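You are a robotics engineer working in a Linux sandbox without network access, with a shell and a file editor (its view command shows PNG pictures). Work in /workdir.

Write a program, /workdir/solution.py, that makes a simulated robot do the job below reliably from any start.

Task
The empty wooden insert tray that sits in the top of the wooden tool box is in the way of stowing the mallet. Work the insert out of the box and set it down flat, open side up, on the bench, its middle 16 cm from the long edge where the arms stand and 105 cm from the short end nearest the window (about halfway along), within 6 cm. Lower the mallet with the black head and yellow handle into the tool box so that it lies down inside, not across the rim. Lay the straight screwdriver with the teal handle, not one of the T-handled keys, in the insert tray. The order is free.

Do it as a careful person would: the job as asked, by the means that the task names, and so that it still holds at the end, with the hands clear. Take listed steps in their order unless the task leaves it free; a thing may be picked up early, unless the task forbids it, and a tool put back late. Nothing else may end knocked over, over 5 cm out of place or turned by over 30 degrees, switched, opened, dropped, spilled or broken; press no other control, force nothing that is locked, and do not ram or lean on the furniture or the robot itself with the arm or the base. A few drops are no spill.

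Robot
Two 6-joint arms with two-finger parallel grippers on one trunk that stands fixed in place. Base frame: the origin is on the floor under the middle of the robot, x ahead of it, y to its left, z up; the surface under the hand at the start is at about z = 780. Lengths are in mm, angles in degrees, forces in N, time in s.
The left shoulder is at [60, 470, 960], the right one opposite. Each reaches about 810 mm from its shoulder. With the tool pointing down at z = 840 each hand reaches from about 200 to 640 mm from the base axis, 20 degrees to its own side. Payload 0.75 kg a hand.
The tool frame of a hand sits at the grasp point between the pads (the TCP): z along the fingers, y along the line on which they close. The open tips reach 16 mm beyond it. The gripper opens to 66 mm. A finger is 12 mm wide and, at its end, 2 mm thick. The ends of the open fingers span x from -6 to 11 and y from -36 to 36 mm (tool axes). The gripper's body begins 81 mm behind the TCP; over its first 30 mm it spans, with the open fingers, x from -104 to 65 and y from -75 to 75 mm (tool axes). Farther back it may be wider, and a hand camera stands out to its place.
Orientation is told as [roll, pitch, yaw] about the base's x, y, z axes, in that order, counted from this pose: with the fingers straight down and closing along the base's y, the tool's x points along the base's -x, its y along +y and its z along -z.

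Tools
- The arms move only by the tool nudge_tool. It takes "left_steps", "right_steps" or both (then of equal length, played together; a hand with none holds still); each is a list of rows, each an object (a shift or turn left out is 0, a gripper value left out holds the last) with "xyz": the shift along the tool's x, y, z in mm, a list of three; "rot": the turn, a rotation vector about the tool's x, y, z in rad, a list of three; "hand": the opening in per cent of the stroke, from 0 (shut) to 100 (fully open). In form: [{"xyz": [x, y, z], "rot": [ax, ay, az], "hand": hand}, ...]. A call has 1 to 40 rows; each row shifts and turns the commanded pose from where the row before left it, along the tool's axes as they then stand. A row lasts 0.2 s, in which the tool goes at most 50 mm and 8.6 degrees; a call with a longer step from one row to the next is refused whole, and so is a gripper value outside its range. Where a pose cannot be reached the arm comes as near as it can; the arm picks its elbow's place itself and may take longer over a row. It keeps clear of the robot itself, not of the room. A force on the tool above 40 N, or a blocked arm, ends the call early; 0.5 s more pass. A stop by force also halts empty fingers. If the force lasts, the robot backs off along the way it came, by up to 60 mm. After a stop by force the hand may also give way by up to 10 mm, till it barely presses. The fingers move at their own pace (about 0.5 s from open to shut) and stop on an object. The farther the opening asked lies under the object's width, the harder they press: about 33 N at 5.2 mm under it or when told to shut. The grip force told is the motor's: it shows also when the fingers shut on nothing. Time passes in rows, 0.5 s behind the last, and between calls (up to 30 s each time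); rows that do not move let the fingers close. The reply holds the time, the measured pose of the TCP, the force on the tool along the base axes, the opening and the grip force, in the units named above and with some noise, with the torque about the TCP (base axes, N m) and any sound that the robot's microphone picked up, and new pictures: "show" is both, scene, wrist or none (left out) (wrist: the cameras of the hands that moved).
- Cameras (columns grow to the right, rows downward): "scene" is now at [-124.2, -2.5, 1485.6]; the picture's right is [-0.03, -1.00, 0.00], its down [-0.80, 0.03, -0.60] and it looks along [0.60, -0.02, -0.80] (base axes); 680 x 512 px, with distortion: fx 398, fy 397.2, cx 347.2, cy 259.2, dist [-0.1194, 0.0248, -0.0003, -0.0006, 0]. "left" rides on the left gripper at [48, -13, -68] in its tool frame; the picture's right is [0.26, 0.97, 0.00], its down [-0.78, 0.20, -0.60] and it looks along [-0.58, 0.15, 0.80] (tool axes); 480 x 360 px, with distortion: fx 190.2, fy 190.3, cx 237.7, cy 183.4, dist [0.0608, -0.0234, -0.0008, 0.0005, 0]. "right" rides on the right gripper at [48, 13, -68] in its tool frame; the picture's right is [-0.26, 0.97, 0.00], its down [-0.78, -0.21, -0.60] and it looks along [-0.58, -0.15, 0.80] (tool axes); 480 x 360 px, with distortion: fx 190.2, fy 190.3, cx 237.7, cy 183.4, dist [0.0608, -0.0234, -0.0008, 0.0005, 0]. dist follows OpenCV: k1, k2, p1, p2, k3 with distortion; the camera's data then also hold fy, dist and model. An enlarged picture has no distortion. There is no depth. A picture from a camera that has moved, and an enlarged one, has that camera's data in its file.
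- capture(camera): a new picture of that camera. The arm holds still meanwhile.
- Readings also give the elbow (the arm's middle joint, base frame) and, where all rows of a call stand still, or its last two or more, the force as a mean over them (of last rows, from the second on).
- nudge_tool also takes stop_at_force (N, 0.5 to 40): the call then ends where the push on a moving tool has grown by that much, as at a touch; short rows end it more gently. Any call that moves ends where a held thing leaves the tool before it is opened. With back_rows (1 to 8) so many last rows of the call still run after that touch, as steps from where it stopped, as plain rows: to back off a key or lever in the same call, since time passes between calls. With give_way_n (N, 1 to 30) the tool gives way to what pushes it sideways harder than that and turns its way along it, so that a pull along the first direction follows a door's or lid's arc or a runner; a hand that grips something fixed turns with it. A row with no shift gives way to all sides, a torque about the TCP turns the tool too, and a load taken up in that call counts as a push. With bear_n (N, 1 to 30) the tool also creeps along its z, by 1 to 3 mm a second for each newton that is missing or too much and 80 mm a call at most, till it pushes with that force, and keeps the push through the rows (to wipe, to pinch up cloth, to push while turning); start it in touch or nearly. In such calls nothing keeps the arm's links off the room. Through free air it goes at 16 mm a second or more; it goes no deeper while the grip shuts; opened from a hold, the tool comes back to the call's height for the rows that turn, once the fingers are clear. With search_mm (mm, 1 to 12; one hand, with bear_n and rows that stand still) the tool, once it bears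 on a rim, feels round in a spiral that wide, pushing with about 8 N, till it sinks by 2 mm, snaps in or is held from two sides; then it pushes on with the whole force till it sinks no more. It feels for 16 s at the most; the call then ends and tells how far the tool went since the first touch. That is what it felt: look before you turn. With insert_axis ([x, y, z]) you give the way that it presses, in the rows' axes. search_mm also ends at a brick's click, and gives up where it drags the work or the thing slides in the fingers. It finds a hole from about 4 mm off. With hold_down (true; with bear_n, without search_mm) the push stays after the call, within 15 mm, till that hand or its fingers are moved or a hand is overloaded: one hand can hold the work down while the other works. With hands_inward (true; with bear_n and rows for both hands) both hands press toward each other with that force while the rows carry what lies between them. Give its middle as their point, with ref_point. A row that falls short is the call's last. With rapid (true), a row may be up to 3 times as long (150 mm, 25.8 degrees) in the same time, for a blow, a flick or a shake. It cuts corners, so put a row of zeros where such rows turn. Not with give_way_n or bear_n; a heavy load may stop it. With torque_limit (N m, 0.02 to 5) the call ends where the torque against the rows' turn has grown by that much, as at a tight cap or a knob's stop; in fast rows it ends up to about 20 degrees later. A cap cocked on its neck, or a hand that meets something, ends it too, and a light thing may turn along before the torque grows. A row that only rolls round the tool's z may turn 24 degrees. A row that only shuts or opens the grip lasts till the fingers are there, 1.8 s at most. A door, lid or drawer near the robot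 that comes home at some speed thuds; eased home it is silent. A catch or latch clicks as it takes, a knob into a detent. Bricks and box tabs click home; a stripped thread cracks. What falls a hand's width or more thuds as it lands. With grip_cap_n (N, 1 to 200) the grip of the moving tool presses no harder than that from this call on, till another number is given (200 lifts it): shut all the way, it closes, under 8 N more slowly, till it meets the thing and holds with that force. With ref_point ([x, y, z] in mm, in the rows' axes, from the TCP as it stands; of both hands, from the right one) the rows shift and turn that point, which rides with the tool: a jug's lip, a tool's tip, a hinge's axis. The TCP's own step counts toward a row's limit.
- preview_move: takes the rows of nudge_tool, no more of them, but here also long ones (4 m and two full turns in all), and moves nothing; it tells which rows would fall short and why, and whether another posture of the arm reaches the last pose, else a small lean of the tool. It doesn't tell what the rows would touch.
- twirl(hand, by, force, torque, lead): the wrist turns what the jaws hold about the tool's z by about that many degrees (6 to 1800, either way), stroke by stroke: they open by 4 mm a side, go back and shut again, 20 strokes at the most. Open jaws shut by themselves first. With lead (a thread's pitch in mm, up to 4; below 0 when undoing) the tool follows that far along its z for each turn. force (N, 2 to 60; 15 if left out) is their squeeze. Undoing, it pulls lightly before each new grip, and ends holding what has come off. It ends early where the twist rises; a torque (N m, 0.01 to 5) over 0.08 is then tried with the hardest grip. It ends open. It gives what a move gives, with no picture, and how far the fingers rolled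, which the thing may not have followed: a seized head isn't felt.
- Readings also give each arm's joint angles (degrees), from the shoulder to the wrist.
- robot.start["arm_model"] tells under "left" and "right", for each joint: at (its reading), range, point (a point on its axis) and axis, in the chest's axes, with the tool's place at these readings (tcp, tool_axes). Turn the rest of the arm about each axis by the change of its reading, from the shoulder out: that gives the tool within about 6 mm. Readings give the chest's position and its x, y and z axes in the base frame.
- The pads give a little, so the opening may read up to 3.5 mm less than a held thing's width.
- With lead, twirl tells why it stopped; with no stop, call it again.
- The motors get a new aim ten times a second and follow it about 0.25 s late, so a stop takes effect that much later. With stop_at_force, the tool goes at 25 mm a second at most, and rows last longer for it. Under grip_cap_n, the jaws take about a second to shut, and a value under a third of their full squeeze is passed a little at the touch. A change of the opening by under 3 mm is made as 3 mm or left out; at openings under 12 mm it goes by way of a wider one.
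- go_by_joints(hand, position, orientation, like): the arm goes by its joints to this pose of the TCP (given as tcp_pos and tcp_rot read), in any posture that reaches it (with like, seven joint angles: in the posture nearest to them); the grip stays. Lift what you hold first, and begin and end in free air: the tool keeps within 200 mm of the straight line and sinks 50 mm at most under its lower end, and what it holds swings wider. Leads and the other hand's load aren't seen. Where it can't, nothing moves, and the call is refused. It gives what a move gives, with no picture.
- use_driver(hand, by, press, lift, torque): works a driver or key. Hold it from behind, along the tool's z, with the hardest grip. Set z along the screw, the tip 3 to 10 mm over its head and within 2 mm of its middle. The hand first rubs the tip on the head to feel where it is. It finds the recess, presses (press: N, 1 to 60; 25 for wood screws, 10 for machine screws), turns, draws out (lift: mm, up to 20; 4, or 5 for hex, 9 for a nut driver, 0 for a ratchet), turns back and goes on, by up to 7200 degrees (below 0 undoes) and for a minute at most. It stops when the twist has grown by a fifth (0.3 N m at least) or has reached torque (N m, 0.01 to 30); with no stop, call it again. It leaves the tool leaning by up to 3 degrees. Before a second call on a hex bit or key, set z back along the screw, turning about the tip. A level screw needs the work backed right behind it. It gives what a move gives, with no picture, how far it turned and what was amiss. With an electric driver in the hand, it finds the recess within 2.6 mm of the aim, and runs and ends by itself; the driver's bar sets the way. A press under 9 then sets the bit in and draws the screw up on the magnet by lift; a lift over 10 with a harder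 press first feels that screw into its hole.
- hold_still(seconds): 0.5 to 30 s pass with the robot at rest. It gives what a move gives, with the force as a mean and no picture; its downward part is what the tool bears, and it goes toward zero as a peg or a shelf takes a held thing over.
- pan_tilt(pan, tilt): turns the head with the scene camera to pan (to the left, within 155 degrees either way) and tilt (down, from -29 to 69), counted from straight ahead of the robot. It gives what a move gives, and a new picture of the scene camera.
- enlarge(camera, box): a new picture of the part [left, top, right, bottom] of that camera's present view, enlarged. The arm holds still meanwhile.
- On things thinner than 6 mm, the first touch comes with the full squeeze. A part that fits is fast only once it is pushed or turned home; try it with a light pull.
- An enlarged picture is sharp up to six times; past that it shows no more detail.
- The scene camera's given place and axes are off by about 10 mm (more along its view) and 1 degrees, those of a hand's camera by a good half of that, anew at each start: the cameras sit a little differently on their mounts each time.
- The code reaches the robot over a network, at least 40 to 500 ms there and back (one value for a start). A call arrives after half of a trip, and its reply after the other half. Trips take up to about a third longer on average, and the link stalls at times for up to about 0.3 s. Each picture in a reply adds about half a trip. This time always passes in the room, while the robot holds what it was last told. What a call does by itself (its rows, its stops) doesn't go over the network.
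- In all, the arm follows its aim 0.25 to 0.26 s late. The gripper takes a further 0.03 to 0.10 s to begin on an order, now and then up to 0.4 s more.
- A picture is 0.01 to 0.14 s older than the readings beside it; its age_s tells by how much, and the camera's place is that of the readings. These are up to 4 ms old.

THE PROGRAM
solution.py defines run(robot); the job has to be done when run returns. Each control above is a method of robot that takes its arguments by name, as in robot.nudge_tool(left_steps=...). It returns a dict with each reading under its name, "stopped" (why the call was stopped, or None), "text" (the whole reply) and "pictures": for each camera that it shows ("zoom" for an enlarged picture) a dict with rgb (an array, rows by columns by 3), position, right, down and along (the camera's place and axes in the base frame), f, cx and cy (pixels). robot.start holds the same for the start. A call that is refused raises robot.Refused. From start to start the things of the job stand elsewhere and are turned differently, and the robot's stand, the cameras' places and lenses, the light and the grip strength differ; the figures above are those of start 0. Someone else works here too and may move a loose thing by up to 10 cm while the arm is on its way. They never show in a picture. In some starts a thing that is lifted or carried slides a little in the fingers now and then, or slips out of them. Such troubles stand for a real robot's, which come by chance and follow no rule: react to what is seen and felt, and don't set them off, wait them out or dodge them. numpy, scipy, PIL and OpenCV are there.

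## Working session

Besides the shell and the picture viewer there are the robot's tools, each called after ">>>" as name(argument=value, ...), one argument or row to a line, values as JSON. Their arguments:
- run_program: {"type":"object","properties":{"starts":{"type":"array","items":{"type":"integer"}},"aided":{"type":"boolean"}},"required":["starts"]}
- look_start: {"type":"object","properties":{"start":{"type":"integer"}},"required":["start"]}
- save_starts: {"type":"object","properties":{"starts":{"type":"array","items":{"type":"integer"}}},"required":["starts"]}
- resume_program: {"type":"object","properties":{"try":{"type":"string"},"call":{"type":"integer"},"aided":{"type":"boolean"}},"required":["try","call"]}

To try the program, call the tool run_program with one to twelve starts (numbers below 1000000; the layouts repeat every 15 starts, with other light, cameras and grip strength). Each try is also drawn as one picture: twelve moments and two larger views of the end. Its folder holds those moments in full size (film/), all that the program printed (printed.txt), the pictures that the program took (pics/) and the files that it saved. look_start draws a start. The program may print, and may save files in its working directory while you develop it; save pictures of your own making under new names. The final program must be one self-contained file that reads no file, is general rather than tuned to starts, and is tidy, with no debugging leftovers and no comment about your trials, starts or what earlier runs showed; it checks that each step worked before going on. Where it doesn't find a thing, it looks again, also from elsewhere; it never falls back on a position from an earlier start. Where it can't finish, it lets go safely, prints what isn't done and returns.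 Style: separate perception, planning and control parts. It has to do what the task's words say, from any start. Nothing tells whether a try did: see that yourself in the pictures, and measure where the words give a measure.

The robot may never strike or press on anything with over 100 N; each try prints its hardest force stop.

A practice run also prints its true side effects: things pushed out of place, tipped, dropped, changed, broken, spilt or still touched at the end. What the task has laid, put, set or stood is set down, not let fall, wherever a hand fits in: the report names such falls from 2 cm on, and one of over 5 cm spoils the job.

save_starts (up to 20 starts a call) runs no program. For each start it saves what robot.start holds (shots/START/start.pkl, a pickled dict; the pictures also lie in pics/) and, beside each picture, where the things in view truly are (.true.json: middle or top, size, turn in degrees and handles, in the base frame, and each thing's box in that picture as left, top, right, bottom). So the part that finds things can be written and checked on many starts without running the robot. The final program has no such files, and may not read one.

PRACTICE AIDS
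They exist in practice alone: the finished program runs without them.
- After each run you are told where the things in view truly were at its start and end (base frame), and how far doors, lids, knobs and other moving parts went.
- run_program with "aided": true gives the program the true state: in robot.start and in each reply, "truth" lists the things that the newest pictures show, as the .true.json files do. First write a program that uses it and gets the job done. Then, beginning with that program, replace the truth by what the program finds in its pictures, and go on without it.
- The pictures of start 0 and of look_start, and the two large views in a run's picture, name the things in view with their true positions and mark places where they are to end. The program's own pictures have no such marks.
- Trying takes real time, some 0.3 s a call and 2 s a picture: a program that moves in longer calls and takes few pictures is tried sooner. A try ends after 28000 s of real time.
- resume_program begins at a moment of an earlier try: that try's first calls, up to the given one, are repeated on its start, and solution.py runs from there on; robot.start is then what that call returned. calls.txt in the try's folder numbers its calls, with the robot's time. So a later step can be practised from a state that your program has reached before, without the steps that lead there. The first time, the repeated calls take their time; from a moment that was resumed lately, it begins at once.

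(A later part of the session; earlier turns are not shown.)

```bash
cd /workdir && cat src/50_kinematics.py src/60_grasps.py src/70_control.py
```

```text
# ----------------------------------------------------------------------------
# Planning: reach, clearance and routes
# ----------------------------------------------------------------------------

class Track:
    """Tool poses at short steps along straight legs through the given poses."""

    def __init__(self, poses, mm=20.0, degrees=8.0):
        points, turns = [poses[0].p[None]], [poses[0].R[None]]
        for a, b in zip(poses, poses[1:]):
            spin = Rotation.from_matrix(a.R.T @ b.R).as_rotvec()
            count = int(np.ceil(max(np.linalg.norm(b.p - a.p) / mm, np.degrees(np.linalg.norm(spin)) / degrees, 1e-6)))
            shares = np.arange(1, count + 1)[:, None] / count
            points.append(a.p + shares * (b.p - a.p))
            turns.append(a.R @ Rotation.from_rotvec(shares * spin).as_matrix())
        self.p, self.R = np.concatenate(points), np.concatenate(turns)

    def poses(self):
        return [Pose(p, R) for p, R in zip(self.p, self.R)]

    def carry(self, points):
        return points @ self.R.transpose(0, 2, 1) + self.p[:, None]


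class Room:
    """Tells how much room an arm has along a track: 1 is ample, 0 is touching or out of reach.

    Walls are kept clear of by everything. Fingers and load may touch the close blocks, and the rest
    of the arm may come nearer to these than to walls.
    """

    AMPLE_GAP, AMPLE_REACH, AMPLE_TRAVEL = 25.0, 75.0, 10.0
    PALM = skin(PALM_BLOCKS, 22)
    FOREARM_SHARES = np.linspace(0, 1, 11)[:, None]
    FOREARM_RADII = np.array([40, 40, 40, 40, 38, 26, 26, 26, 50, 55, 55])

    def __init__(self, model, walls, close=(), opening=STROKE, load=None):
        self.model, self.walls, self.close = model, list(walls), list(close)
        self.soft = skin(finger_blocks(opening), 25)
        if load is not None:
            self.soft = np.concatenate([self.soft, load])

    def reach(self, track):
        _, _, spare, travel = self.model.posture(track)
        return np.minimum(spare / self.AMPLE_REACH, travel / self.AMPLE_TRAVEL)

    def gap(self, track):
        elbows, wrists, _, _ = self.model.posture(track)
        forearm = wrists[:, None] + self.FOREARM_SHARES * (elbows - wrists)[:, None]
        palm = track.carry(self.PALM)
        hand = np.concatenate([palm, track.carry(self.soft)], axis=1)
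        return np.min([self.nearest(self.walls, hand), self.nearest(self.close, palm) + 12,
                       self.nearest(self.walls + self.close, forearm, self.FOREARM_RADII)], axis=0)

    @staticmethod
    def nearest(blocks, points, radii=0.0):
        gap = np.full(len(points), 100.0)
        middle = points.mean(axis=1)
        extent = np.linalg.norm(points - middle[:, None], axis=2).max(axis=1) + np.max(radii)
        for block in blocks:
            near = block.distance(middle) - extent < np.minimum(gap, 50)
            if near.any():
                gap[near] = np.minimum(gap[near], (block.distance(points[near]) - radii).min(axis=1))
        return gap

    def ease(self, poses, wanted=-np.inf):
        """The least room on the way through the poses; an upper bound of it once it falls below wanted."""
        track = Track(poses)
        reach = min(1.0, self.reach(track).min())
        return reach if reach <= max(wanted, 0) else reach * min(1.0, self.gap(track).min() / self.AMPLE_GAP)


def leaning_tool(position, yaw, pitch=0.0, roll=0.0):
    """A tool pose with its x toward yaw; pitch leans the wrist that way, roll leans it sideways."""
    return Pose(position, turn(UP, yaw + 180) @ turn([1, 0, 0], roll) @ turn([0, 1, 0], -pitch) @ TOOL_DOWN)


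def backed(tool, distance):
    return tool.shifted(-distance * tool.R[:, 2])


def plan_route(room, start, goal, clearance, count):
    """Poses from start to goal that keep clear and stay high, turning the tool mainly about the vertical."""
    rng = np.random.default_rng(1)
    ends = Track([start, goal], 1e4, 360.0)
    end_gaps, least_reach = room.gap(ends) - 3, min(0.4, room.reach(ends).min() - 0.05)

    def cost(a, b):
        track = Track([a, b], 30.0, 12.0)
        reach = room.reach(track)
        if reach.min() < least_reach:
            return np.inf
        gap = room.gap(track)
        least_gap = (end_gaps + 0.2 * np.linalg.norm(track.p[:, None] - ends.p, axis=2)).min(axis=1)
        if (gap < np.minimum(least_gap, clearance)).any():
            return np.inf
        unease = (np.maximum(0, 1 - gap / 45) ** 2 * 12 + np.maximum(0, 1 - reach) ** 2 * 4
                  + np.clip((BENCH_Z + 200 - track.p[:, 2]) / 200, 0, 1) * 3)
        return length(a, b) * (1 + unease.mean())

    def length(a, b):
        distance, angle = a.gap(b)
        return np.hypot(distance, 1.5 * angle) + 15

    if cost(start, goal) < 1.15 * length(start, goal):
        return [start, goal]
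    nodes = [start, goal]
    for _ in range(count * 12):
        base = nodes[rng.integers(2)]
        inward = (room.model.shoulder - base.p) * [1, 1, 0]
        if rng.random() < 0.4:
            position, spin = base.p + inward * rng.uniform(0, 0.3) + UP * rng.uniform(10, 200), rng.normal(0, 10)
        else:
            position = start.p + rng.random() * (goal.p - start.p) + inward * rng.uniform(0, 0.35) + rng.normal(0, 50, 3)
            position[2], spin = rng.uniform(BENCH_Z + 100, BENCH_Z + 340), rng.uniform(-180, 180)
        node = Pose(position, turn(UP, spin) @ base.R)
        if room.ease([node], 0.45) > 0.45:
            nodes.append(node)
            if len(nodes) == count:
                break
    costs = np.array([[length(a, b) for b in nodes] for a in nodes])
    known = np.zeros(costs.shape, bool)
    for _ in range(1500):
        total, before = dijkstra(costs, indices=0, return_predecessors=True)
        if not np.isfinite(total[1]):
            return None
        path = [1]
        while path[0] != 0:
            path.insert(0, before[path[0]])
        unknown = [(i, j) for i, j in zip(path, path[1:]) if not known[i, j]]
        if not unknown:
            return [nodes[i] for i in path]
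        for i, j in unknown:
            costs[i, j] = costs[j, i] = cost(nodes[i], nodes[j])
            known[i, j] = known[j, i] = True
    return None


# ----------------------------------------------------------------------------
# Planning: how to take each thing and where to put it
# ----------------------------------------------------------------------------

LEAST_EASE = 0.2
FINGER_ROOM = 62.0
BENCH_BLOCK = Block((-2000, -2000, BENCH_Z - 100), (2000, 2000, BENCH_Z))


@dataclass
class Pick:
    """A grip: the jaws come in opened so far from that distance, shut at tool and then carry the thing by shift.

    The thing then has the pose held in the tool frame.
    """
    tool: Pose
    held: Pose
    opening: float
    distance: float
    shift: np.ndarray
    cost: float

    @property
    def ready(self):
        return backed(self.tool, self.distance)

    @property
    def carried(self):
        return self.tool.shifted(self.shift)


@dataclass
class Place:
    """Poses of the thing: above its place, and at rest."""
    above: Pose
    rest: Pose
    cost: float


def touching(tool, opening, height):
    """The tool moved up or down till its lowest fingertip is at that height."""
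    return tool.shifted(UP * (height - tool.apply(fingertips(opening))[:, 2].min()))


def tray_picks(scene, offsets=(0,)):
    """Pinches on a wall, so far from its middle, with the tool leaning along that wall."""
    tray = scene.poses["tray"]
    rise = max(45.0, BENCH_Z + BOX_HEIGHT + 28 - tray.p[2]) if scene.tray_seated else 45.0
    for side, offset, flip, pitch in itertools.product(range(4), offsets, (0, 180), range(-35, 36, 5)):
        middle = direction(90 * side) * (TRAY_HALF[side % 2] - TRAY_WALL / 2) + direction(90 * side + 90) * offset
        tool = touching(leaning_tool(middle, 90 * side + 90 + flip, pitch), 0, TRAY_WALL + 1.5)
        pinch = tool.p + tool.R[:, 2] * (tool.p[2] - 17) / -tool.R[2, 2] + 3 * tool.R[:, 0]
        tool = tool.shifted((middle - pinch) * [1, 1, 0])
        cost = 0.004 * abs(pitch) + 0.002 * abs(offset) + 0.03 * (side % 2 == 0) + 0.05 * (tray.R @ tool.R[:, 0] @ (1, 0, 0) > 0.5)
        yield Pick(tray @ tool, tool.inverse(), 40.0, 55.0, rise * UP, cost)


def tray_slide(scene):
    """How far the seated tray must slide along the ledges to leave finger room at the end that faces its goal."""
    box = scene.poses["box"]
    toward = np.sign(box.local(scene.tray_goal)[1])
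    room = BOX_INNER[1] - TRAY_HALF[1] - toward * box.local(scene.poses["tray"].p)[1]
    return -toward * max(FINGER_ROOM - room, 0.0) * box.R[:, 1]


def tray_pulls(scene):
    for pick in tray_picks(scene, (0, -25, 25, -45, 45, -60, 60)):
        yield replace(pick, shift=tray_slide(scene))


def tray_places(scene, held):
    """Near the goal, and leaving the fingers room beside a screwdriver that lies close."""
    goal, yaw = scene.tray_goal, scene.bench.yaw
    offsets = [(x, y) for x in (-24, -12, 0, 12, 24) for y in (-24, -12, 0, 12, 24) if np.hypot(x, y) < 36]
    for (x, y), quarter in itertools.product(offsets, range(4)):
        rest = Pose(goal + scene.bench.R @ (x, y, 0), turn(UP, yaw + 90 * quarter))
        cost = (np.hypot(x, y) / 60) ** 2 + 0.1 * abs(wrap(rest.yaw - scene.poses["tray"].yaw)) / 90
        if "screwdriver" in scene.poses and not scene.lies_in("screwdriver", "tray"):
            cost += 0.01 * max(0.0, 60 - TRAY_BLOCKS[0].placed(rest).distance(scene.poses["screwdriver"].p))
        yield Place(rest.shifted(60 * UP), rest, cost)


def mallet_picks(scene, rolls=(0,)):
    """Pinches on the shaft near the mallet's balance point."""
    mallet = scene.poses["mallet"]
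    floor = mallet.p[2] - HEAD_RADIUS
    for along, flip, pitch, roll in itertools.product((58, 68, 80), (0, 180), range(-35, 36, 5), rolls):
        opening = 46.0 if roll else 62.0
        tool = mallet @ backed(leaning_tool((along, 0, 0), flip, pitch, roll), -2.0)
        tool = backed(tool, max(0.0, floor + 3 - tool.apply(fingertips(opening))[:, 2].min()) / -tool.R[2, 2])
        cost = 0.004 * abs(pitch) + 0.007 * abs(along - 58) + 0.004 * abs(roll)
        yield Pick(tool, tool.inverse() @ mallet, opening, 75.0, 40.0 * UP, cost)


def far_mallet_picks(scene):
    """Grips that lean sideways too: they reach farther, but don't fit into the box."""
    return mallet_picks(scene, (0, -15, 15, -25, 25, -35, 35))


def mallet_places(scene, held):
    """Lengthwise in the box; where the reach is short the head dips in first."""
    box = scene.poses["box"]
    middle = (CAP[1] - HEAD_RADIUS) / 2
    for end, shift, across, dip, skew in itertools.product((90, -90), (0, 8, -8), (0, -10), (0, 10, 20, 30), (0, -6, 6)):
        head = direction(end) * shift + (across, 0, 0) - direction(end + skew) * middle
        rest = box @ lying_mallet(head[0], head[1], end + skew, BOX_FLOOR)
        above = Pose(rest.p, rest.R @ turn([0, 1, 0], -dip - MALLET_DROOP))
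        above.p[2] = box.p[2] + BOX_HEIGHT + HEAD_RADIUS + 25
        yield Place(above, rest, 0.004 * (abs(shift) + abs(across) + dip + 2 * abs(skew)))


def mallet_rests(scene, held):
    """Places on the bench along the end of the box that is nearest the mallet, for taking it anew."""
    box, mallet = scene.poses["box"], scene.poses["mallet"]
    side = np.sign(box.local(mallet.p)[1])
    for x, y, yaw in itertools.product((60, 100, 140), (125, 145), (0, 180)):
        head = box.apply((x, side * (BOX_HALF[1] + y), 0)) - direction(box.yaw + yaw) * 60
        rest = lying_mallet(head[0], head[1], box.yaw + yaw)
        yield Place(rest.shifted(45 * UP), rest, 0.002 * (abs(x - 100) + y + abs(wrap(rest.yaw - mallet.yaw))))


def driver_picks(scene):
    """Pinches on the handle; jaws that come in askew turn the screwdriver as they shut."""
    driver = scene.poses["screwdriver"]
    floor = driver.p[2] - HANDLE[2]
    for along, flip, pitch, roll, skew in itertools.product(
            (6, -18, 22), (0, 180), range(-40, 41, 10), (0, -10, 10, -18, 18), (0, -15, 15, -30, 30)):
        point = driver.apply((along, 0, 0))
        opening = 46.0 if roll == 0 else 36.0
        tool = touching(leaning_tool(point, driver.yaw + flip + skew, pitch, roll), opening, floor + 1)
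        pinch = tool.p + tool.R[:, 2] * (tool.p[2] - point[2]) / -tool.R[2, 2] + 3 * tool.R[:, 0]
        tool = tool.shifted((point - pinch) * [1, 1, 0])
        turned = Pose(point - direction(driver.yaw + skew) * along, turn(UP, driver.yaw + skew))
        cost = 0.003 * abs(pitch) + 0.0009 * roll ** 2 + 0.00025 * skew ** 2 + 0.004 * abs(along - 6)
        yield Pick(tool, tool.inverse() @ turned, opening, 60.0, 40.0 * UP, cost)


def driver_places(scene, held):
    tray = scene.poses["tray"]
    middle = (BLADE[1] + HANDLE[0]) / 2
    for yaw, shift in itertools.product(range(0, 360, 15), (0, 15, -15)):
        origin = direction(yaw) * (shift - middle)
        rest = tray @ lying_driver(origin[0], origin[1], yaw, TRAY_WALL)
        yield Place(rest.shifted(50 * UP), rest, 0.003 * abs(shift) + 0.001 * abs(wrap(yaw - 45, 90)))


class Planner:
    """Chooses grips, places, viewpoints and routes for one arm."""

    def __init__(self, model, scene):
        self.model, self.scene = model, scene

    def surroundings(self, name, at):
        """Splits what surrounds a thing at a place into walls, and surfaces that it may rest on."""
        walls, close = list(STAND_BLOCKS), [BENCH_BLOCK]
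        for other, pose in self.scene.others(name).items():
            blocks = placed(SHAPES[other], pose)
            if other in ("box", "tray") and self.scene.holds(other, at.p):
                close.append(blocks.pop(0))
            walls += blocks
        return walls, close

    @staticmethod
    def load(name, held):
        return held.apply(skin(SHAPES[name], 25))

    def pick_ease(self, name, pick, wanted):
        walls, close = self.surroundings(name, self.scene.poses[name])
        close += placed(SHAPES[name], self.scene.poses[name])
        return Room(self.model, walls, close, pick.opening).ease([pick.ready, pick.tool, pick.carried], wanted)

    def winding(self, start, goal):
        """The cost of the wrist's roll between two tool poses, which has to go the long way round its end stop."""
        first, last = (self.model.joints(tool.p[None], tool.R[None])[0][0, -1] for tool in (start, goal))
        return 0.002 * max(0.0, abs(last - first) - 130)

    def best_place(self, name, held, places, start, limit=np.inf, per_mm=0.0):
        """The place with the lowest price for a tool that starts at that pose, and that price; lack of room counts toward it."""
        best, load, grip = None, self.load(name, held), held.inverse()
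        rooms = {}
        for place in sorted(places(self.scene, held), key=lambda place: place.cost):
            cost = place.cost + per_mm * sum(start.gap(place.above @ grip))
            cost += self.winding(start, place.above @ grip) if cost < limit else 0.0
            if cost >= limit:
                continue
            key = tuple(self.scene.holds(case, place.rest.p) for case in ("box", "tray"))
            if key not in rooms:
                rooms[key] = Room(self.model, *self.surroundings(name, place.rest), 40.0, load)
            wanted = max(LEAST_EASE, 1 + cost - limit)
            ease = rooms[key].ease([place.above @ grip, place.rest @ grip], wanted)
            if ease > wanted:
                best, limit = place, cost + 1 - ease
        return best, limit

    def best_pick(self, name, picks, places=None, near=None):
        """The grip that best serves both taking the thing and putting it in one of the places, and its price."""
        options = []
        reach_only = Room(self.model, [])
        for pick in picks(self.scene):
            reach = min(1.0, reach_only.reach(Track([pick.ready, pick.tool, pick.carried], 100.0)).min())
            cost = pick.cost + (0.0 if near is None else 0.002 * sum(near.gap(pick.ready)))
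            if reach > LEAST_EASE:
                options.append((cost + 1 - reach, cost, pick))
        best, limit, tried = None, np.inf, 0
        for bound, cost, pick in sorted(options, key=lambda option: option[0]):
            if bound >= limit or tried > (15 if best else 60):
                break
            ease = self.pick_ease(name, pick, max(LEAST_EASE, 1 + cost - limit))
            price = cost + 1 - ease
            if ease <= LEAST_EASE or price >= limit:
                continue
            tried += 1
            place, extra = self.best_place(name, pick.held, places, pick.carried, limit - price) if places else (True, 0.0)
            if place:
                best, limit = pick, price + extra
        return best, limit

    def route(self, start, goal, opening, name=None, held=None):
        """A way between two tool poses; name and held tell what is carried."""
        walls = STAND_BLOCKS + [BENCH_BLOCK] + self.scene.blocks(name)
        room = Room(self.model, walls, (), opening, held and self.load(name, held))
        return plan_route(room, start, goal, 18.0, 90) or plan_route(room, start, goal, 8.0, 150)

    def viewpoint(self, view, points):
        """The tool pose from which the hand's camera, which took that view, sees the points best, and its worth."""
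        room, blocks = Room(self.model, STAND_BLOCKS + self.scene.blocks()), self.scene.blocks()
        camera = copy.copy(view)
        camera.screens = placed(finger_blocks(STROKE), self.model.camera.inverse())
        best, most = None, 0.0
        for way, reach, height, spin, pitch in itertools.product(
                range(-60, 61, 15), (300, 400, 480, 550), (200, 280), (-60, 0, 60, 140, -140), (0, 20)):
            position = self.model.shoulder * [1, 1, 0] + direction(way) * reach + (BENCH_Z + height) * UP
            tool = leaning_tool(position, way + 180, pitch) @ Pose.flat(0, 0, 0, spin)
            if room.reach(Track([tool]))[0] < 0.6:
                continue
            camera.pose = tool @ self.model.camera
            closeness = np.minimum(1, 300 / np.linalg.norm(points - camera.pose.p, axis=1)) ** 2
            worth = (closeness * camera.shows(points, blocks, 15)).sum() * (1 - 0.001 * abs(spin))
            if worth > most and room.gap(Track([tool]))[0] > 50:
                best, most = tool, worth
        return best, most


# ----------------------------------------------------------------------------
# Control
# ----------------------------------------------------------------------------

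class Setback(Exception):
    """A step did not work out."""


class Link:
    """The robot, with the last reply that held readings."""

    def __init__(self, robot):
        self.robot, self.reply = robot, robot.start

    def call(self, control, **arguments):
        try:
            reply = getattr(self.robot, control)(**arguments)
        except self.robot.Refused as refusal:
            raise Setback(f"{control} was refused: {refusal}") from refusal
        if "left_tcp_pos" in reply:
            self.reply = reply
        return reply


SHOULDER_PLAY, ELBOW_PLAY = 0.0018, 0.55  # degrees that friction holds back: per mm of reach, and in all
REVERSAL = 0.2


def against_friction(model, track, drive):
    """Aims that draw the tool along a track of read poses: shoulder and elbow lead by what their friction holds back.

    The drive tells, from -1 to 1, which way these two joints were last driven; the one at the end is returned too.
    """
    angles = model.joints(track.p, track.R)[0][:, 1:3]
    aims = []
    for pose, change in zip(track.poses(), np.diff(angles, axis=0, prepend=angles[:1])):
        drive = np.clip(drive + change / REVERSAL, -1, 1)
        reach = np.linalg.norm((pose.p - model.shoulder)[:2])
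        aims.append(model.swung(pose, drive[0] * SHOULDER_PLAY * reach, drive[1] * ELBOW_PLAY))
    return aims, drive


class Arm:
    """Moves one arm to true tool poses. Its soft joints trail the aim, so the aim keeps the lead that it has."""

    MAX_ROWS = 40
    BRISK, CAREFUL, FEELING = (36.0, 8.0), (20.0, 6.0), (5.0, 1.5)
    TOUCH, PROBE, MOST_LEAD = 12.0, 8.0, 80.0

    def __init__(self, link, model):
        self.link, self.model, self.side = link, model, model.side
        self.aim, self.drive = self.read, np.zeros(2)

    @property
    def read(self):
        return read_pose(self.link.reply, self.side)

    @property
    def tool(self):
        return self.model.tool(self.link.reply)

    @property
    def opening(self):
        return self.model.opening(self.link.reply)

    def nudge(self, rows, **options):
        return self.link.call("nudge_tool", **{self.side + "_steps": rows}, **options)

    def pause(self, show):
        """Holds still for a moment; returns the readings and the pictures asked for."""
        return self.nudge([{}], show=show)

    def set_jaws(self, opening):
        self.nudge([{"hand": float(np.clip(100 * opening / STROKE, 0, 100))}, {}])

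    def steer(self, poses, pace, **options):
        """Moves through the poses; returns why the robot stopped on the way, or None."""
        start = self.read
        aims, drive = against_friction(self.model, Track([start] + [self.model.as_read(pose) for pose in poses], *pace), self.drive)
        lead = Pose(self.aim.p - aims[0].p, self.aim.R @ aims[0].R.T) if self.aim.gap(start)[0] < self.MOST_LEAD else Pose()
        aims = Track([self.aim] + [aim.led(lead) for aim in aims[1:]], 1.25 * pace[0], 1.05 * pace[1]).poses()
        for first in range(0, len(aims) - 1, self.MAX_ROWS):
            part = aims[first:first + self.MAX_ROWS + 1]
            steps = [(a.inverse() @ b).six() for a, b in zip(part, part[1:])]
            rows = [{"xyz": step[:3].tolist(), "rot": np.radians(step[3:]).tolist()} for step in steps]
            stopped = self.nudge(rows, **options)["stopped"]
            if stopped and "measured" in stopped:
                self.aim, self.drive = self.read, np.zeros(2)
                return stopped
            if stopped:
                aims, self.drive = against_friction(self.model, Track([start, self.read]), self.drive)
                self.aim = aims[-1].led(lead)
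                return stopped
            self.aim = part[-1]
        self.drive = drive
        return None

    def move(self, poses, pace=CAREFUL, within=None):
        """Moves through free air and, if asked, corrects till the tool is within so many mm of the last pose."""
        for _ in range(4):
            stopped = self.steer(poses, pace)
            if stopped:
                raise Setback(f"the {self.side} arm stopped: {stopped}")
            distance, angle = self.tool.gap(poses[-1])
            if distance < (within or 40.0) and angle < (within or 40.0) / 2:
                return
            poses = poses[-1:]
        if distance > 20:
            raise Setback(f"the {self.side} arm did not get where it should")

    def feel(self, target, beyond=0.0):
        """Goes straight to a pose, and on by beyond, till something bears; returns how far it stayed short.

        Friction in the joints can feel like a touch, so only what also stops short, unguarded steps counts.
        """
        way, stalls = unit(target.p - self.tool.p), 0

        def short():
            return (target.p - self.tool.p) @ way

        for _ in range(10):
            before = short()
            if before < 3.0 or stalls == 2:
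                break
            self.steer([self.tool.toward(target, min(1.0, self.PROBE / before))], self.FEELING)
            stalls = stalls + 1 if before - short() < 2.0 else 0
            if not stalls:
                self.steer([target.shifted(beyond * way)], self.FEELING, stop_at_force=self.TOUCH)
        return short()
```

```bash
cd /workdir && cat src/80_job.py dev/debug.py dev/build.sh dev/turned.py dev/t24.py dev/exp_tray.py
```

```text
# ----------------------------------------------------------------------------
# The job
# ----------------------------------------------------------------------------

HEAD_VIEWS = ((0, 50), (-25, 50), (25, 50))
GRIP_WIDTHS = {"tray": (2.5, 11.0), "mallet": (14.0, 29.0), "screwdriver": (11.0, 22.0)}
PRESS_DOWN = {"tray": 0.0, "mallet": 0.0, "screwdriver": 4.0}
MAY_REST_HIGH = {"tray": 12.0, "mallet": 30.0, "screwdriver": 12.0}
FAIR_PRICE = 0.55
MAX_ROUNDS, MAX_SETBACKS = 20, 6


@dataclass
class Load:
    """What a hand holds, and its pose in the tool frame."""
    name: str
    held: Pose


class Slipped(Setback):
    """A held thing has left the fingers."""


class Job:
    def __init__(self, robot):
        self.link, self.scene = Link(robot), Scene()
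        self.start = robot.start
        models = {side: ArmModel(robot.start, side) for side in SIDES}
        self.observer = Observer(models, self.scene)
        self.planners = {side: Planner(model, self.scene) for side, model in models.items()}
        self.arms = {side: Arm(self.link, model) for side, model in models.items()}
        self.last_seen = {}
        self.setbacks = dict.fromkeys(SHAPES, 0)
        self.mallet_rested = False

    # Looking

    def head_view(self, pan, tilt):
        return self.observer.view(self.link.call("pan_tilt", pan=pan, tilt=tilt), "scene")

    def enlarge(self, view, point, radius):
        """An enlarged view of what lies around a point in the head's latest view."""
        half = view.size / 2 / np.clip(view.size[1] * view.pose.local(point)[2] / (2 * radius * view.focal[1]), 1, 5)
        middle = np.clip(view.project(point), half, view.size - half)
        reply = self.link.call("enlarge", camera="scene", box=np.r_[middle - half, middle + half].round().astype(int).tolist())
        return self.observer.enlarged(view, reply["pictures"]["zoom"])

    def glance(self, arm, held=()):
        """Views from the head and from an arm's hand, with the box's pose and that hand's error checked by them."""
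        reply = arm.pause(show="both")
        head = self.observer.view(reply, "scene")
        if self.observer.locate("box", [head], held):
            self.observer.calibrate_hand(arm.side, reply, held=held)
        return [head, self.observer.view(reply, arm.side)]

    def look_at(self, arm, name):
        """Finds a thing near a hand. A tool is placed by that hand's camera alone, whose errors the hand shares."""
        views = self.glance(arm)
        return self.observer.locate(name, views if name == "tray" else views[1:])

    def survey(self):
        """Calibrates the cameras and finds the bench and the box."""
        for side, arm in self.arms.items():
            arm.move([self.parking(arm)], Arm.BRISK)
            replies = []
            for opening in (STROKE / 2, STROKE):
                arm.set_jaws(opening)
                replies.append(arm.pause(show="wrist"))
            self.observer.calibrate_mount(side, replies)
        if not any(self.observer.calibrate(self.link.call("pan_tilt", pan=pan, tilt=tilt), self.start) for pan, tilt in HEAD_VIEWS):
            raise Setback("the tool box is nowhere to be seen")
        views = [self.observer.view(self.link.reply, "scene")]
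        for pan in (-35, 35):
            views.append(self.head_view(pan, 44))
            self.scene.bench = find_bench(views, self.scene.poses["box"], self.scene.blocks())
            if self.scene.bench:
                return
        raise Setback("the bench's edges are nowhere to be seen")

    def find_from_head(self, name, view):
        views = [view]
        if name == "screwdriver":
            views += [self.enlarge(view, handle.p, 135) for handle in self.observer.teal_handles(views)[0][:3]]
        return self.observer.locate(name, views)

    def search(self, name, head):
        """Looks for a thing with the hands' cameras, first where it was last and where the head's view does not reach."""
        points = np.array([(x, y, BENCH_Z + 20) for x in range(220, 820, 30) for y in range(-600, 600, 30)], float)
        shoulders = [arm.model.shoulder for arm in self.arms.values()]
        points = points[np.min([np.linalg.norm(points - shoulder, axis=1) for shoulder in shoulders], axis=0) < 740]
        hints = [self.last_seen[name] * [1, 1, 0] + (BENCH_Z + 20) * UP] if name in self.last_seen else []
        if name == "screwdriver":
            hints += [handle.p for handle in self.observer.teal_handles([head])[0][:1]]
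        unseen = points[~head.shows(points, self.scene.blocks(name)) & ~np.array([self.scene.holds("box", p, 25) for p in points])]
        points = np.concatenate([points[::4], unseen] + [hint + np.random.default_rng(0).normal(0, (40, 40, 0), (80, 3)) for hint in hints])
        for _ in range(5):
            options = [(*self.planners[side].viewpoint(self.observer.view(self.start, side), points), side) for side in SIDES]
            tool, _, side = max(options, key=lambda option: option[1])
            if tool is None:
                break
            arm = self.arms[side]
            self.park(but=arm)
            arm.set_jaws(STROKE)
            self.travel(arm, tool)
            view = self.glance(arm)[1]
            if self.observer.locate(name, [view]):
                return True
            points = points[~view.shows(points, self.scene.blocks(name), 15)]
        return False

    def forget(self, name):
        if name in self.scene.poses:
            self.last_seen[name] = self.scene.poses.pop(name).p

    def take_stock(self):
        """Brings all poses up to date, with the arms out of the way."""
        self.park()
        view = self.head_view(*HEAD_VIEWS[0])
        missing = [name for name in SHAPES if not self.find_from_head(name, view)]
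        for name in missing:
            if name == "box" or (name == "mallet" and self.scene.lies_in("mallet", "box")):
                continue
            if name in self.scene.poses:
                self.last_seen[name] = self.scene.poses[name].p
            if not self.search(name, view):
                self.forget(name)

    # Moving

    @staticmethod
    def parking(arm):
        return leaning_tool(arm.model.shoulder + (240, 50 * np.sign(arm.model.shoulder[1]), 190), 180)

    def park(self, but=None):
        for arm in self.arms.values():
            if arm is not but and arm.tool.gap(self.parking(arm))[0] > 50:
                self.travel(arm, self.parking(arm))

    def travel(self, arm, goal, load=None, within=None):
        route = self.planners[arm.side].route(arm.tool, goal, arm.opening, *((load.name, load.held) if load else ()))
        if route is None:
            raise Setback(f"the {arm.side} arm has no clear way")
        arm.move(route[1:], Arm.CAREFUL if load else Arm.BRISK, within)

    # Taking

    def choose(self, name, picks, places, most=np.inf):
        """The arm and the grip that serve best, or None if none does for that price."""
        options = [(*planner.best_pick(name, picks, places), side) for side, planner in self.planners.items()]
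        pick, price, side = min(options, key=lambda option: option[1])
        return (self.arms[side], pick) if price < most else None

    def approach(self, arm, name, pick, picks, places):
        """Brings the hand before a thing and follows it until it is seen to lie where the grip expects it."""
        self.park(but=arm)
        arm.set_jaws(STROKE)
        for _ in range(4):
            self.travel(arm, pick.ready, within=8.0)
            before = self.scene.poses[name]
            if not self.look_at(arm, name):
                self.forget(name)
                raise Setback(f"the {name} is not where it was")
            distance, angle = before.gap(self.scene.poses[name])
            if distance < 20 and angle < 8:
                return replace(pick, tool=self.scene.poses[name] @ before.inverse() @ pick.tool)
            pick, _ = self.planners[arm.side].best_pick(name, picks, places, near=arm.tool)
            if pick is None:
                break
        raise Setback(f"the {name} has moved")

    @staticmethod
    def grips(arm, name):
        least, most = GRIP_WIDTHS[name]
        return least < arm.opening < most

    def grasp(self, arm, name, pick):
        arm.set_jaws(pick.opening)
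        arm.move([backed(pick.tool, 36.0)], within=3.5)
        if arm.feel(pick.tool, PRESS_DOWN[name]) < 9:
            arm.set_jaws(0)
            if self.grips(arm, name):
                return Load(name, pick.held)
            arm.set_jaws(pick.opening)
        arm.move([pick.ready])
        raise Setback(f"the fingers missed the {name}")

    # Carrying and setting down

    def check_grip(self, arm, load):
        self.scene.poses[load.name] = arm.tool @ load.held
        if not self.grips(arm, load.name):
            self.forget(load.name)
            raise Slipped(f"the {load.name} has slipped out")

    def check_hold(self, arm, load):
        """Looks at how the hand holds its load and at where that is to go."""
        self.check_grip(arm, load)
        blocks = placed(SHAPES[load.name], arm.tool @ load.held)
        views = self.glance(arm, [block.grown(4) for block in blocks])
        if load.name == "screwdriver":
            self.observer.locate("tray", views, blocks)
        load.held = self.observer.held_pose(load.name, views, arm.tool, load.held) or load.held

    def release(self, arm, name, away):
        arm.set_jaws(GRIP_WIDTHS[name][1] + 16)
        arm.move([away])

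    def set_down(self, arm, load, place):
        """Lowers a load from above its place and lets go if it has come to rest there; tells whether it has."""
        above, rest = place.above @ load.held.inverse(), place.rest @ load.held.inverse()
        arm.move([above], within=4.0)
        close = rest.toward(above, 45.0 / rest.gap(above)[0])
        clear = close.gap(above)[0] < 30 or arm.feel(close) < 20
        if clear and close.gap(above)[0] > 30:
            arm.move([close], within=5.0)
        rests = clear and arm.feel(rest, 7.0) < MAY_REST_HIGH[load.name]
        self.check_grip(arm, load)
        if rests:
            self.scene.poses[load.name] = place.rest
            self.release(arm, load.name, above)
        else:
            arm.move([above])
        return rests

    def deliver(self, arm, load, places, lifted):
        """Lifts a load, carries it over one of the places and sets it down there."""
        for _ in range(10):
            try:
                if lifted:
                    arm.move([lifted], within=8.0)
                    lifted = None
                self.check_hold(arm, load)
                place, _ = self.planners[arm.side].best_place(load.name, load.held, places, arm.tool, per_mm=0.001)
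                if place is None:
                    break
                above = place.above @ load.held.inverse()
                distance, angle = arm.tool.gap(above)
                if distance > 25 or angle > 12:
                    self.travel(arm, above, load, within=8.0)
                elif self.set_down(arm, load, place):
                    return
            except Slipped:
                raise
            except Setback as setback:
                print(f"Going on with the {load.name}: {setback}.")
                self.check_grip(arm, load)
        raise Setback(f"the {load.name} could not be set down in its place")

    def unload(self, arm, load, origin):
        """Frees a hand that could not deliver its load: puts that back on the bench, or else down where it is."""
        with contextlib.suppress(Setback):
            if self.grips(arm, load.name) and not self.scene.holds("box", origin.p):
                self.deliver(arm, load, lambda scene, held: [Place(origin.shifted(60 * UP), origin, 0.0)], None)
                return
        if self.grips(arm, load.name):
            arm.feel(arm.tool.shifted((BENCH_Z - arm.tool.p[2]) * UP))
        self.forget(load.name)
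        self.release(arm, load.name, arm.tool.shifted(max(BENCH_Z + BOX_HEIGHT + 50 - arm.tool.p[2], 0) * UP))

    def transfer(self, name, picks, places, most=np.inf):
        """Takes a thing to one of the places; tells whether there was a plan for that."""
        choice = self.choose(name, picks, places, most)
        if choice is None:
            return False
        arm = choice[0]
        pick = self.approach(arm, name, choice[1], picks, places)
        origin = self.scene.poses[name]
        load = self.grasp(arm, name, pick)
        try:
            self.deliver(arm, load, places, pick.carried)
        except Setback:
            self.unload(arm, load, origin)
            raise
        self.look_at(arm, name)
        return True

    def slide_tray(self):
        """Draws the seated tray along its ledges till a finger fits behind it; tells whether there was a plan for that."""
        choice = self.choose("tray", tray_pulls, None)
        if choice is None:
            return False
        arm = choice[0]
        pick = self.approach(arm, "tray", choice[1], tray_pulls, None)
        self.grasp(arm, "tray", pick)
        slide = tray_slide(self.scene)
        arm.feel(arm.tool.shifted(slide))
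        self.scene.poses["tray"] = self.scene.poses["tray"].shifted(slide)
        self.release(arm, "tray", backed(arm.tool, pick.distance))
        return True

    # Deciding

    def undone(self):
        """What is still to do, by the thing that it concerns."""
        poses, left = self.scene.poses, {}
        if "tray" not in poses or poses["tray"].gap(Pose(self.scene.tray_goal))[0] > GOAL_TOLERANCE - 12:
            left["tray"] = "the insert tray is not in its place on the bench"
        if not self.scene.lies_in("mallet", "box"):
            left["mallet"] = "the mallet does not lie in the tool box"
        if not self.scene.lies_in("screwdriver", "tray"):
            left["screwdriver"] = "the screwdriver does not lie in the tray"
        return left

    def move_tray(self):
        stuck = self.scene.tray_seated and np.linalg.norm(tray_slide(self.scene)) > 15
        return (stuck and self.slide_tray()) or self.transfer("tray", tray_picks, tray_places)

    def move_mallet(self):
        """Where no grip serves well for both taking the mallet and stowing it, it is first laid down nearer."""
        if "tray" not in self.scene.poses or self.scene.tray_seated:
            return False
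        if not self.mallet_rested:
            if self.transfer("mallet", mallet_picks, mallet_places, FAIR_PRICE):
                return True
            self.mallet_rested = self.transfer("mallet", far_mallet_picks, mallet_rests)
            if self.mallet_rested:
                return True
        return self.transfer("mallet", mallet_picks, mallet_places) or self.transfer("mallet", far_mallet_picks, mallet_rests)

    def move_screwdriver(self):
        return "tray" in self.scene.poses and self.transfer("screwdriver", driver_picks, driver_places)

    def attend_to(self, name):
        """Tries the next step for a thing; tells whether there was one to try."""
        if name not in self.scene.poses or self.setbacks[name] >= MAX_SETBACKS:
            return False
        try:
            return {"tray": self.move_tray, "mallet": self.move_mallet, "screwdriver": self.move_screwdriver}[name]()
        except Setback as setback:
            print(f"Trying again: {setback}.")
            self.setbacks[name] += 1
            return True

    def work(self):
        """Does the job step by step, looking anew after each; returns what is left undone."""
        for _ in range(MAX_ROUNDS):
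            try:
                if self.scene.bench is None:
                    self.survey()
                self.take_stock()
                if not any(self.attend_to(name) for name in self.undone()):
                    break
            except Setback as setback:
                print(f"Trying again: {setback}.")
        with contextlib.suppress(Setback):
            self.park()
        return list(self.undone().values()) if self.scene.bench else ["the bench or the tool box was not found, so nothing was moved"]


def run(robot):
    left = Job(robot).work()
    print("Not done: " + "; ".join(left) + "." if left else "Done.")



# ---- development only
import pickle, time as _time, functools, traceback
np.set_printoptions(precision=1, suppress=True, linewidth=200)
_LOG = []
_OUT = []
_print = print
def print(*a, **k):
    _OUT.append(' '.join(map(str, a))); _print(*a, **k)
_TRUTH = {}
def _desc(tool):
    z = tool.R[:, 2]
    return f"{tool.p} x{heading(tool.R[:,0]):.0f} t{np.degrees(np.arccos(np.clip(-z[2],-1,1))):.0f}>{heading(-z):.0f}"
def _true(name):
    t = _TRUTH.get({'box': 'wooden tool box', 'tray': 'tool tray', 'mallet': 'rubber mallet', 'screwdriver': 'teal screwdriver'}[name])
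    if not t: return None
    c = np.array(t['centre'], float)
    if name == 'box': return c - (7, 0, 89), t['yaw'] + 90, t['tilt']
    if name == 'tray': return c - (0, 0, 14), t['yaw'] + 90, t['tilt']
    if name == 'mallet': return c + direction(t['yaw']) * 130.5, t['yaw'] + 180, t['tilt']
    return c - direction(t['yaw']) * 42.5, t['yaw'], t['tilt']
def _err(name, pose):
    t = _true(name)
    if t is not None and name == 'mallet':
        c = np.array(_TRUTH['rubber mallet']['centre'], float)
        return f" ERRmid {pose.apply((130.5, 0, 0)) - c} {wrap(pose.yaw - t[1]):.1f} truetilt {t[2]}"
    return '' if t is None else f" ERR {pose.p - t[0]} {wrap(pose.yaw - t[1]):.1f} truetilt {t[2]}"
def _wrap(cls, name, after):
    f = getattr(cls, name)
    @functools.wraps(f)
    def g(self, *a, **k):
        t0 = _time.process_time(); r = f(self, *a, **k); dt = _time.process_time() - t0
        m = after(self, r, *a, **k)
        if m: _OUT.append(' '.join((f"[{len(_LOG)}] {m}" + (f" ({dt:.0f}s)" if dt > 2 else '')).split()))
        return r
    setattr(cls, name, g)
def _call(self, r, control, **k):
    _LOG.append((control, k, r))
    for t in r.get('truth', []) or []:
        if 'centre' in t: _TRUTH[t['name']] = t
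    if r.get('stopped'): return 'STOP ' + r['stopped'][:110].replace('stopped in ', '').replace('the force on the tool ', '').replace('by as much as was asked; the commanded pose now', '')
_wrap(Link, 'call', _call)
def _armstate(a, t): 
    return f"{a.side[0]} {_desc(t)} off {a.tool.p - t.p} {a.tool.gap(t)[1]:.1f} lead {a.aim.p - a.read.p} F {np.round(a.link.reply[a.side + '_force'])} w {a.opening}"
_wrap(Arm, 'move', lambda s, r, poses, *a, **k: f"move{len(poses)} " + _armstate(s, poses[-1]))
_wrap(Arm, 'feel', lambda s, r, t, *a, **k: f"feel {r:.1f} " + _armstate(s, t))
_wrap(Arm, 'set_jaws', lambda s, r, o: f"jaws {o} -> {s.opening}" if o == 0 else None)
_wrap(Observer, 'locate', lambda s, r, name, v, *a: f"locate {name} {r} " + (f"{s.scene.poses[name].p} {s.scene.poses[name].yaw:.1f}" + _err(name, s.scene.poses[name]) if name in s.scene.poses else '') if name != 'box' or not r or len(_LOG) < 18 else None)
_wrap(Observer, 'calibrate_hand', lambda s, r, side, *a, **k: f"hand {side[0]} {r} {s.models[side].offset} {Pose(R=s.models[side].twist).six()[3:]}")
_wrap(Observer, 'calibrate', lambda s, r, *a: f"calibrate {r} {s.head_error.six()}")
_wrap(Observer, 'held_pose', lambda s, r, name, v, tool, held: f"held {name} " + ('None' if r is None else f"{(held.inverse() @ r).six()} tilt {(tool @ r).tilt:.1f}" + _err(name, tool @ r)))
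_wrap(Planner, 'best_pick', lambda s, r, name, picks, *a, **k: f"pick {s.model.side[0]} {picks.__name__} {r[1]:.2f} {_desc(r[0].tool)}" if r[0] else None)
_wrap(Planner, 'viewpoint', lambda s, r, *a: f"viewpoint {s.model.side[0]} {r[1]:.0f}")
_wrap(Job, 'survey', lambda s, r: f"bench {s.scene.bench} goal {s.scene.tray_goal}")
_VIEWS = []
def _snap(self, name):
    f = getattr(Observer, name)
    def g(self, thing, views, *a):
        _VIEWS.append((len(_LOG), name, thing, [dict(rgb=v.rgb, pose=(v.pose.p, v.pose.R), focal=v.focal, centre=v.centre, dist=v.dist, screens=[(b.low, b.high, b.frame.p, b.frame.R) for b in v.screens]) for v in views],
                       {k: (p.p, p.R) for k, p in self.scene.poses.items()}, [(x.p, x.R) if isinstance(x, Pose) else [(b.low, b.high, b.frame.p, b.frame.R) for b in x] for x in a], {k: _true(k) for k in SHAPES}))
        return f(self, thing, views, *a)
    setattr(Observer, name, g)
_snap(None, 'locate'); _snap(None, 'held_pose')
_run = run
def run(robot):
    _LOG.clear(); _OUT.clear(); _VIEWS.clear(); _TRUTH.clear()
    try: _run(robot)
    except Exception: traceback.print_exc(file=__import__('sys').stdout)
    finally:
        pickle.dump(dict(start=robot.start, log=_LOG, views=_VIEWS), open('log.pkl', 'wb')); open('dbg.txt', 'w').write('\n'.join(_OUT) + '\n')
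cd /workdir; if [ "$1" = final ]; then cat src/*.py > solution.py; else cat src/*.py dev/debug.py > solution.py; fi; python -c "import solution"
class Turned:
    """A convex turned part: its radii at stations along the x axis of a frame."""

    def __init__(self, profile, frame=Pose(), oval=1.0):
        self.frame, self.oval = frame, oval
        self.stations, self.radii = np.array(profile, float).T
        x = np.union1d(self.stations, np.arange(self.stations[0], self.stations[-1], 12.0))
        angles = np.linspace(0, 2 * np.pi, 48, endpoint=False)
        circle = np.c_[0 * angles, np.cos(angles), oval * np.sin(angles)]
        self.mesh = frame.apply(np.interp(x, self.stations, self.radii)[:, None, None] * circle + x[:, None, None] * (1, 0, 0)).reshape(-1, 3)

    def hides(self, eye, points):
        rays = points - eye
        back = np.arange(1.5, 130, 4.0)[:, None, None] * unit(rays)
        q = self.frame.local(points - back)
        return (np.hypot(q[..., 1], q[..., 2] / self.oval) < np.interp(q[..., 0], self.stations, self.radii, 0, 0) - 0.8).any(axis=0)

    def outline(self, camera, step):
        """Pieces of its outline, each spanning that angle (rad), as seen by a camera."""
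        q = camera.local(self.mesh)
        q = q[(q[:, 2] > 15) & (np.abs(q[:, :2]).max(axis=1) < 2.5 * q[:, 2])]
        if len(q) < 3:
            return np.zeros((0, 7, 3))
        flat = np.c_[q[:, :2], np.ones(len(q))] / q[:, 2:]
        ring = cv2.convexHull(flat[:, :2].astype(np.float32), returnPoints=False)[:, 0]
        ring = flat[np.r_[ring, ring[0]]]
        along = np.r_[0, np.cumsum(np.linalg.norm(np.diff(ring[:, :2], axis=0), axis=1))]
        count = max(6, int(along[-1] / step))
        at = (np.arange(count)[:, None] + np.linspace(0.08, 0.92, 7)) * along[-1] / count
        u, v, w = (np.interp(at, along, column) for column in ring.T)
        return camera.apply(np.stack([u / w, v / w, 1 / w], axis=-1))


def turned_pieces(view, parts, pose, others):
    camera = pose.inverse() @ view.pose
    pieces = np.concatenate([part.outline(camera, 14 / view.focal[0]) for part in parts])
    pieces = visible_pieces(view, pieces, pose, others) if len(pieces) else pieces
    for part in parts:
        pieces = pieces[~part.hides(camera.p, pieces[:, ::3].reshape(-1, 3)).reshape(-1, 3).any(axis=1)]
    return pieces
from viewlog import *
exec(open('dev/turned.py').read())
HEADF=Pose(R=turn(UP,90))
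def mk(s):
    R,Rend,H,ch,r1,r2,ov,g0,gr,g1,cr,end,col=s
    head=[(-H,Rend-ch),(-H+ch,Rend)]+[(x*(H-ch),R-(R-Rend)*x*x) for x in(-.66,-.33,0,.33,.66)]+[(H-ch,Rend),(H,Rend-ch)]
    return [Turned(head,HEADF),Turned([(R-1,r1),(g0-15,r2)],oval=ov),Turned([(g0-15,col),(g0,col)],oval=ov),Turned([(g0,gr),(g1,gr)],oval=ov),Turned([(g1,cr),(end-6,cr),(end,cr-5)],oval=ov)]
S0=np.array([29,27,50.5,3,11.5,11.5,1.0,188,15.5,273,14,290,13.])
if __name__=='__main__':
    items=[]
    for run in sorted(glob.glob('runs/01[245]_start*')):
        run=run[5:];L,V=entries(run)
        for n,kind,name,vs,P,a,T in V:
            if name=='mallet' and kind=='locate' and len(vs)==1 and vs[0]['rgb'].shape[1]==480 and T['mallet'] is not None and T['mallet'][2]==0:
                t=T['mallet'];pose=lying_mallet(t[0][0],t[0][1],t[1]);v=load_view(vs[0])
                if np.linalg.norm(v.pose.p-pose.p)<260 and all(v.pose.gap(o[1].pose)[0]>6 for o in items): items.append((f'{run[4:]}:{n}',v,pose,load_scene(P).blocks('mallet')))
    pickle.dump([(n,dict(rgb=v.rgb,pose=(v.pose.p,v.pose.R),focal=v.focal,centre=v.centre,dist=v.dist,screens=[(b.low,b.high,b.frame.p,b.frame.R) for b in v.screens]),(p.p,p.R),[(b.low,b.high,b.frame.p,b.frame.R) for b in o]) for n,v,p,o in items],open('dev/mallet_views.pkl','wb'))
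    parts=mk(S0);ims=[]
    for n,v,pose,others in items:
        p=pose
        for sc in(1,.4,.2):
            around=p;pcs=turned_pieces(v,parts,p,others);piv=Pose((60,0,0))
            x,score,cov=fit_edges([(v,lambda x:(v.pose.inverse()@around@piv@Pose.small(x)@piv.inverse()).apply(pcs))],np.array([7,7,5,2,2,2])*sc,200)
            p=around@piv@Pose.small(x)@piv.inverse()
        print(n,len(pcs),round(score,2),((pose@piv).inverse()@p@piv).six())
        ims.append(draw(v,[(p.apply(pcs[:,::2]),(0,0,255))],2)[:,200:800])
    ims=ims[:6];cv2.imwrite('view/a.png',np.vstack([np.hstack(ims[i:i+3]) for i in range(0,6,3)]))

def _deliver(self, arm, load, places, lifted):
    for cap, up in ((22, -6), (22, 0), (22, 4), (19, -6), (19, 0), (16, -6), (13, -6), (200, 4), (200, 8)):
        arm.set_jaws(40)
        pick = next(p for p in tray_picks(self.scene) if p.tool.gap(arm.tool)[1] < 3 and p.tool.gap(arm.tool)[0] < 90)
        arm.move([pick.ready], within=5)
        self.look_at(arm, 'tray')
        pick = next(p for p in tray_picks(self.scene) if p.tool.gap(arm.tool)[1] < 3 and p.tool.gap(arm.tool)[0] < 90)
        arm.move([backed(pick.tool, 25)], within=3)
        arm.move([pick.tool.shifted(max(up, 0) * UP)], Arm.FEELING, within=1.2)
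        if up < 0:
            arm.steer([pick.tool.shifted(-14 * UP)], Arm.FEELING)
        z = arm.tool.p[2] - pick.tool.p[2]
        arm.nudge([{'hand': 0}, {}, {}], grip_cap_n=cap)
        base = arm.tool
        w0 = arm.opening, self.link.reply['left_grasp_force']
        out = []
        for poses in ([base.shifted(55 * UP)], [base.shifted((0, 40, 55)), base.shifted((0, 0, 55))] * 2):
            st = arm.steer(poses, Arm.CAREFUL)
            arm.pause('scene')
            out.append((st and st[25:45], arm.opening, self.link.reply['left_grasp_force'], _TRUTH['tool tray']['tilt']))
            if st: break
        print(cap, up, f'z {z:.1f}', w0, out)
        if not st:
            arm.move([base.shifted(8 * UP)], within=4); arm.feel(base)
        arm.nudge([{'hand': 60}], grip_cap_n=200)
    raise KeyboardInterrupt
Job.deliver = _deliver
_run0 = _run
def _run(robot):
    try: _run0(robot)
    except KeyboardInterrupt: pass
```

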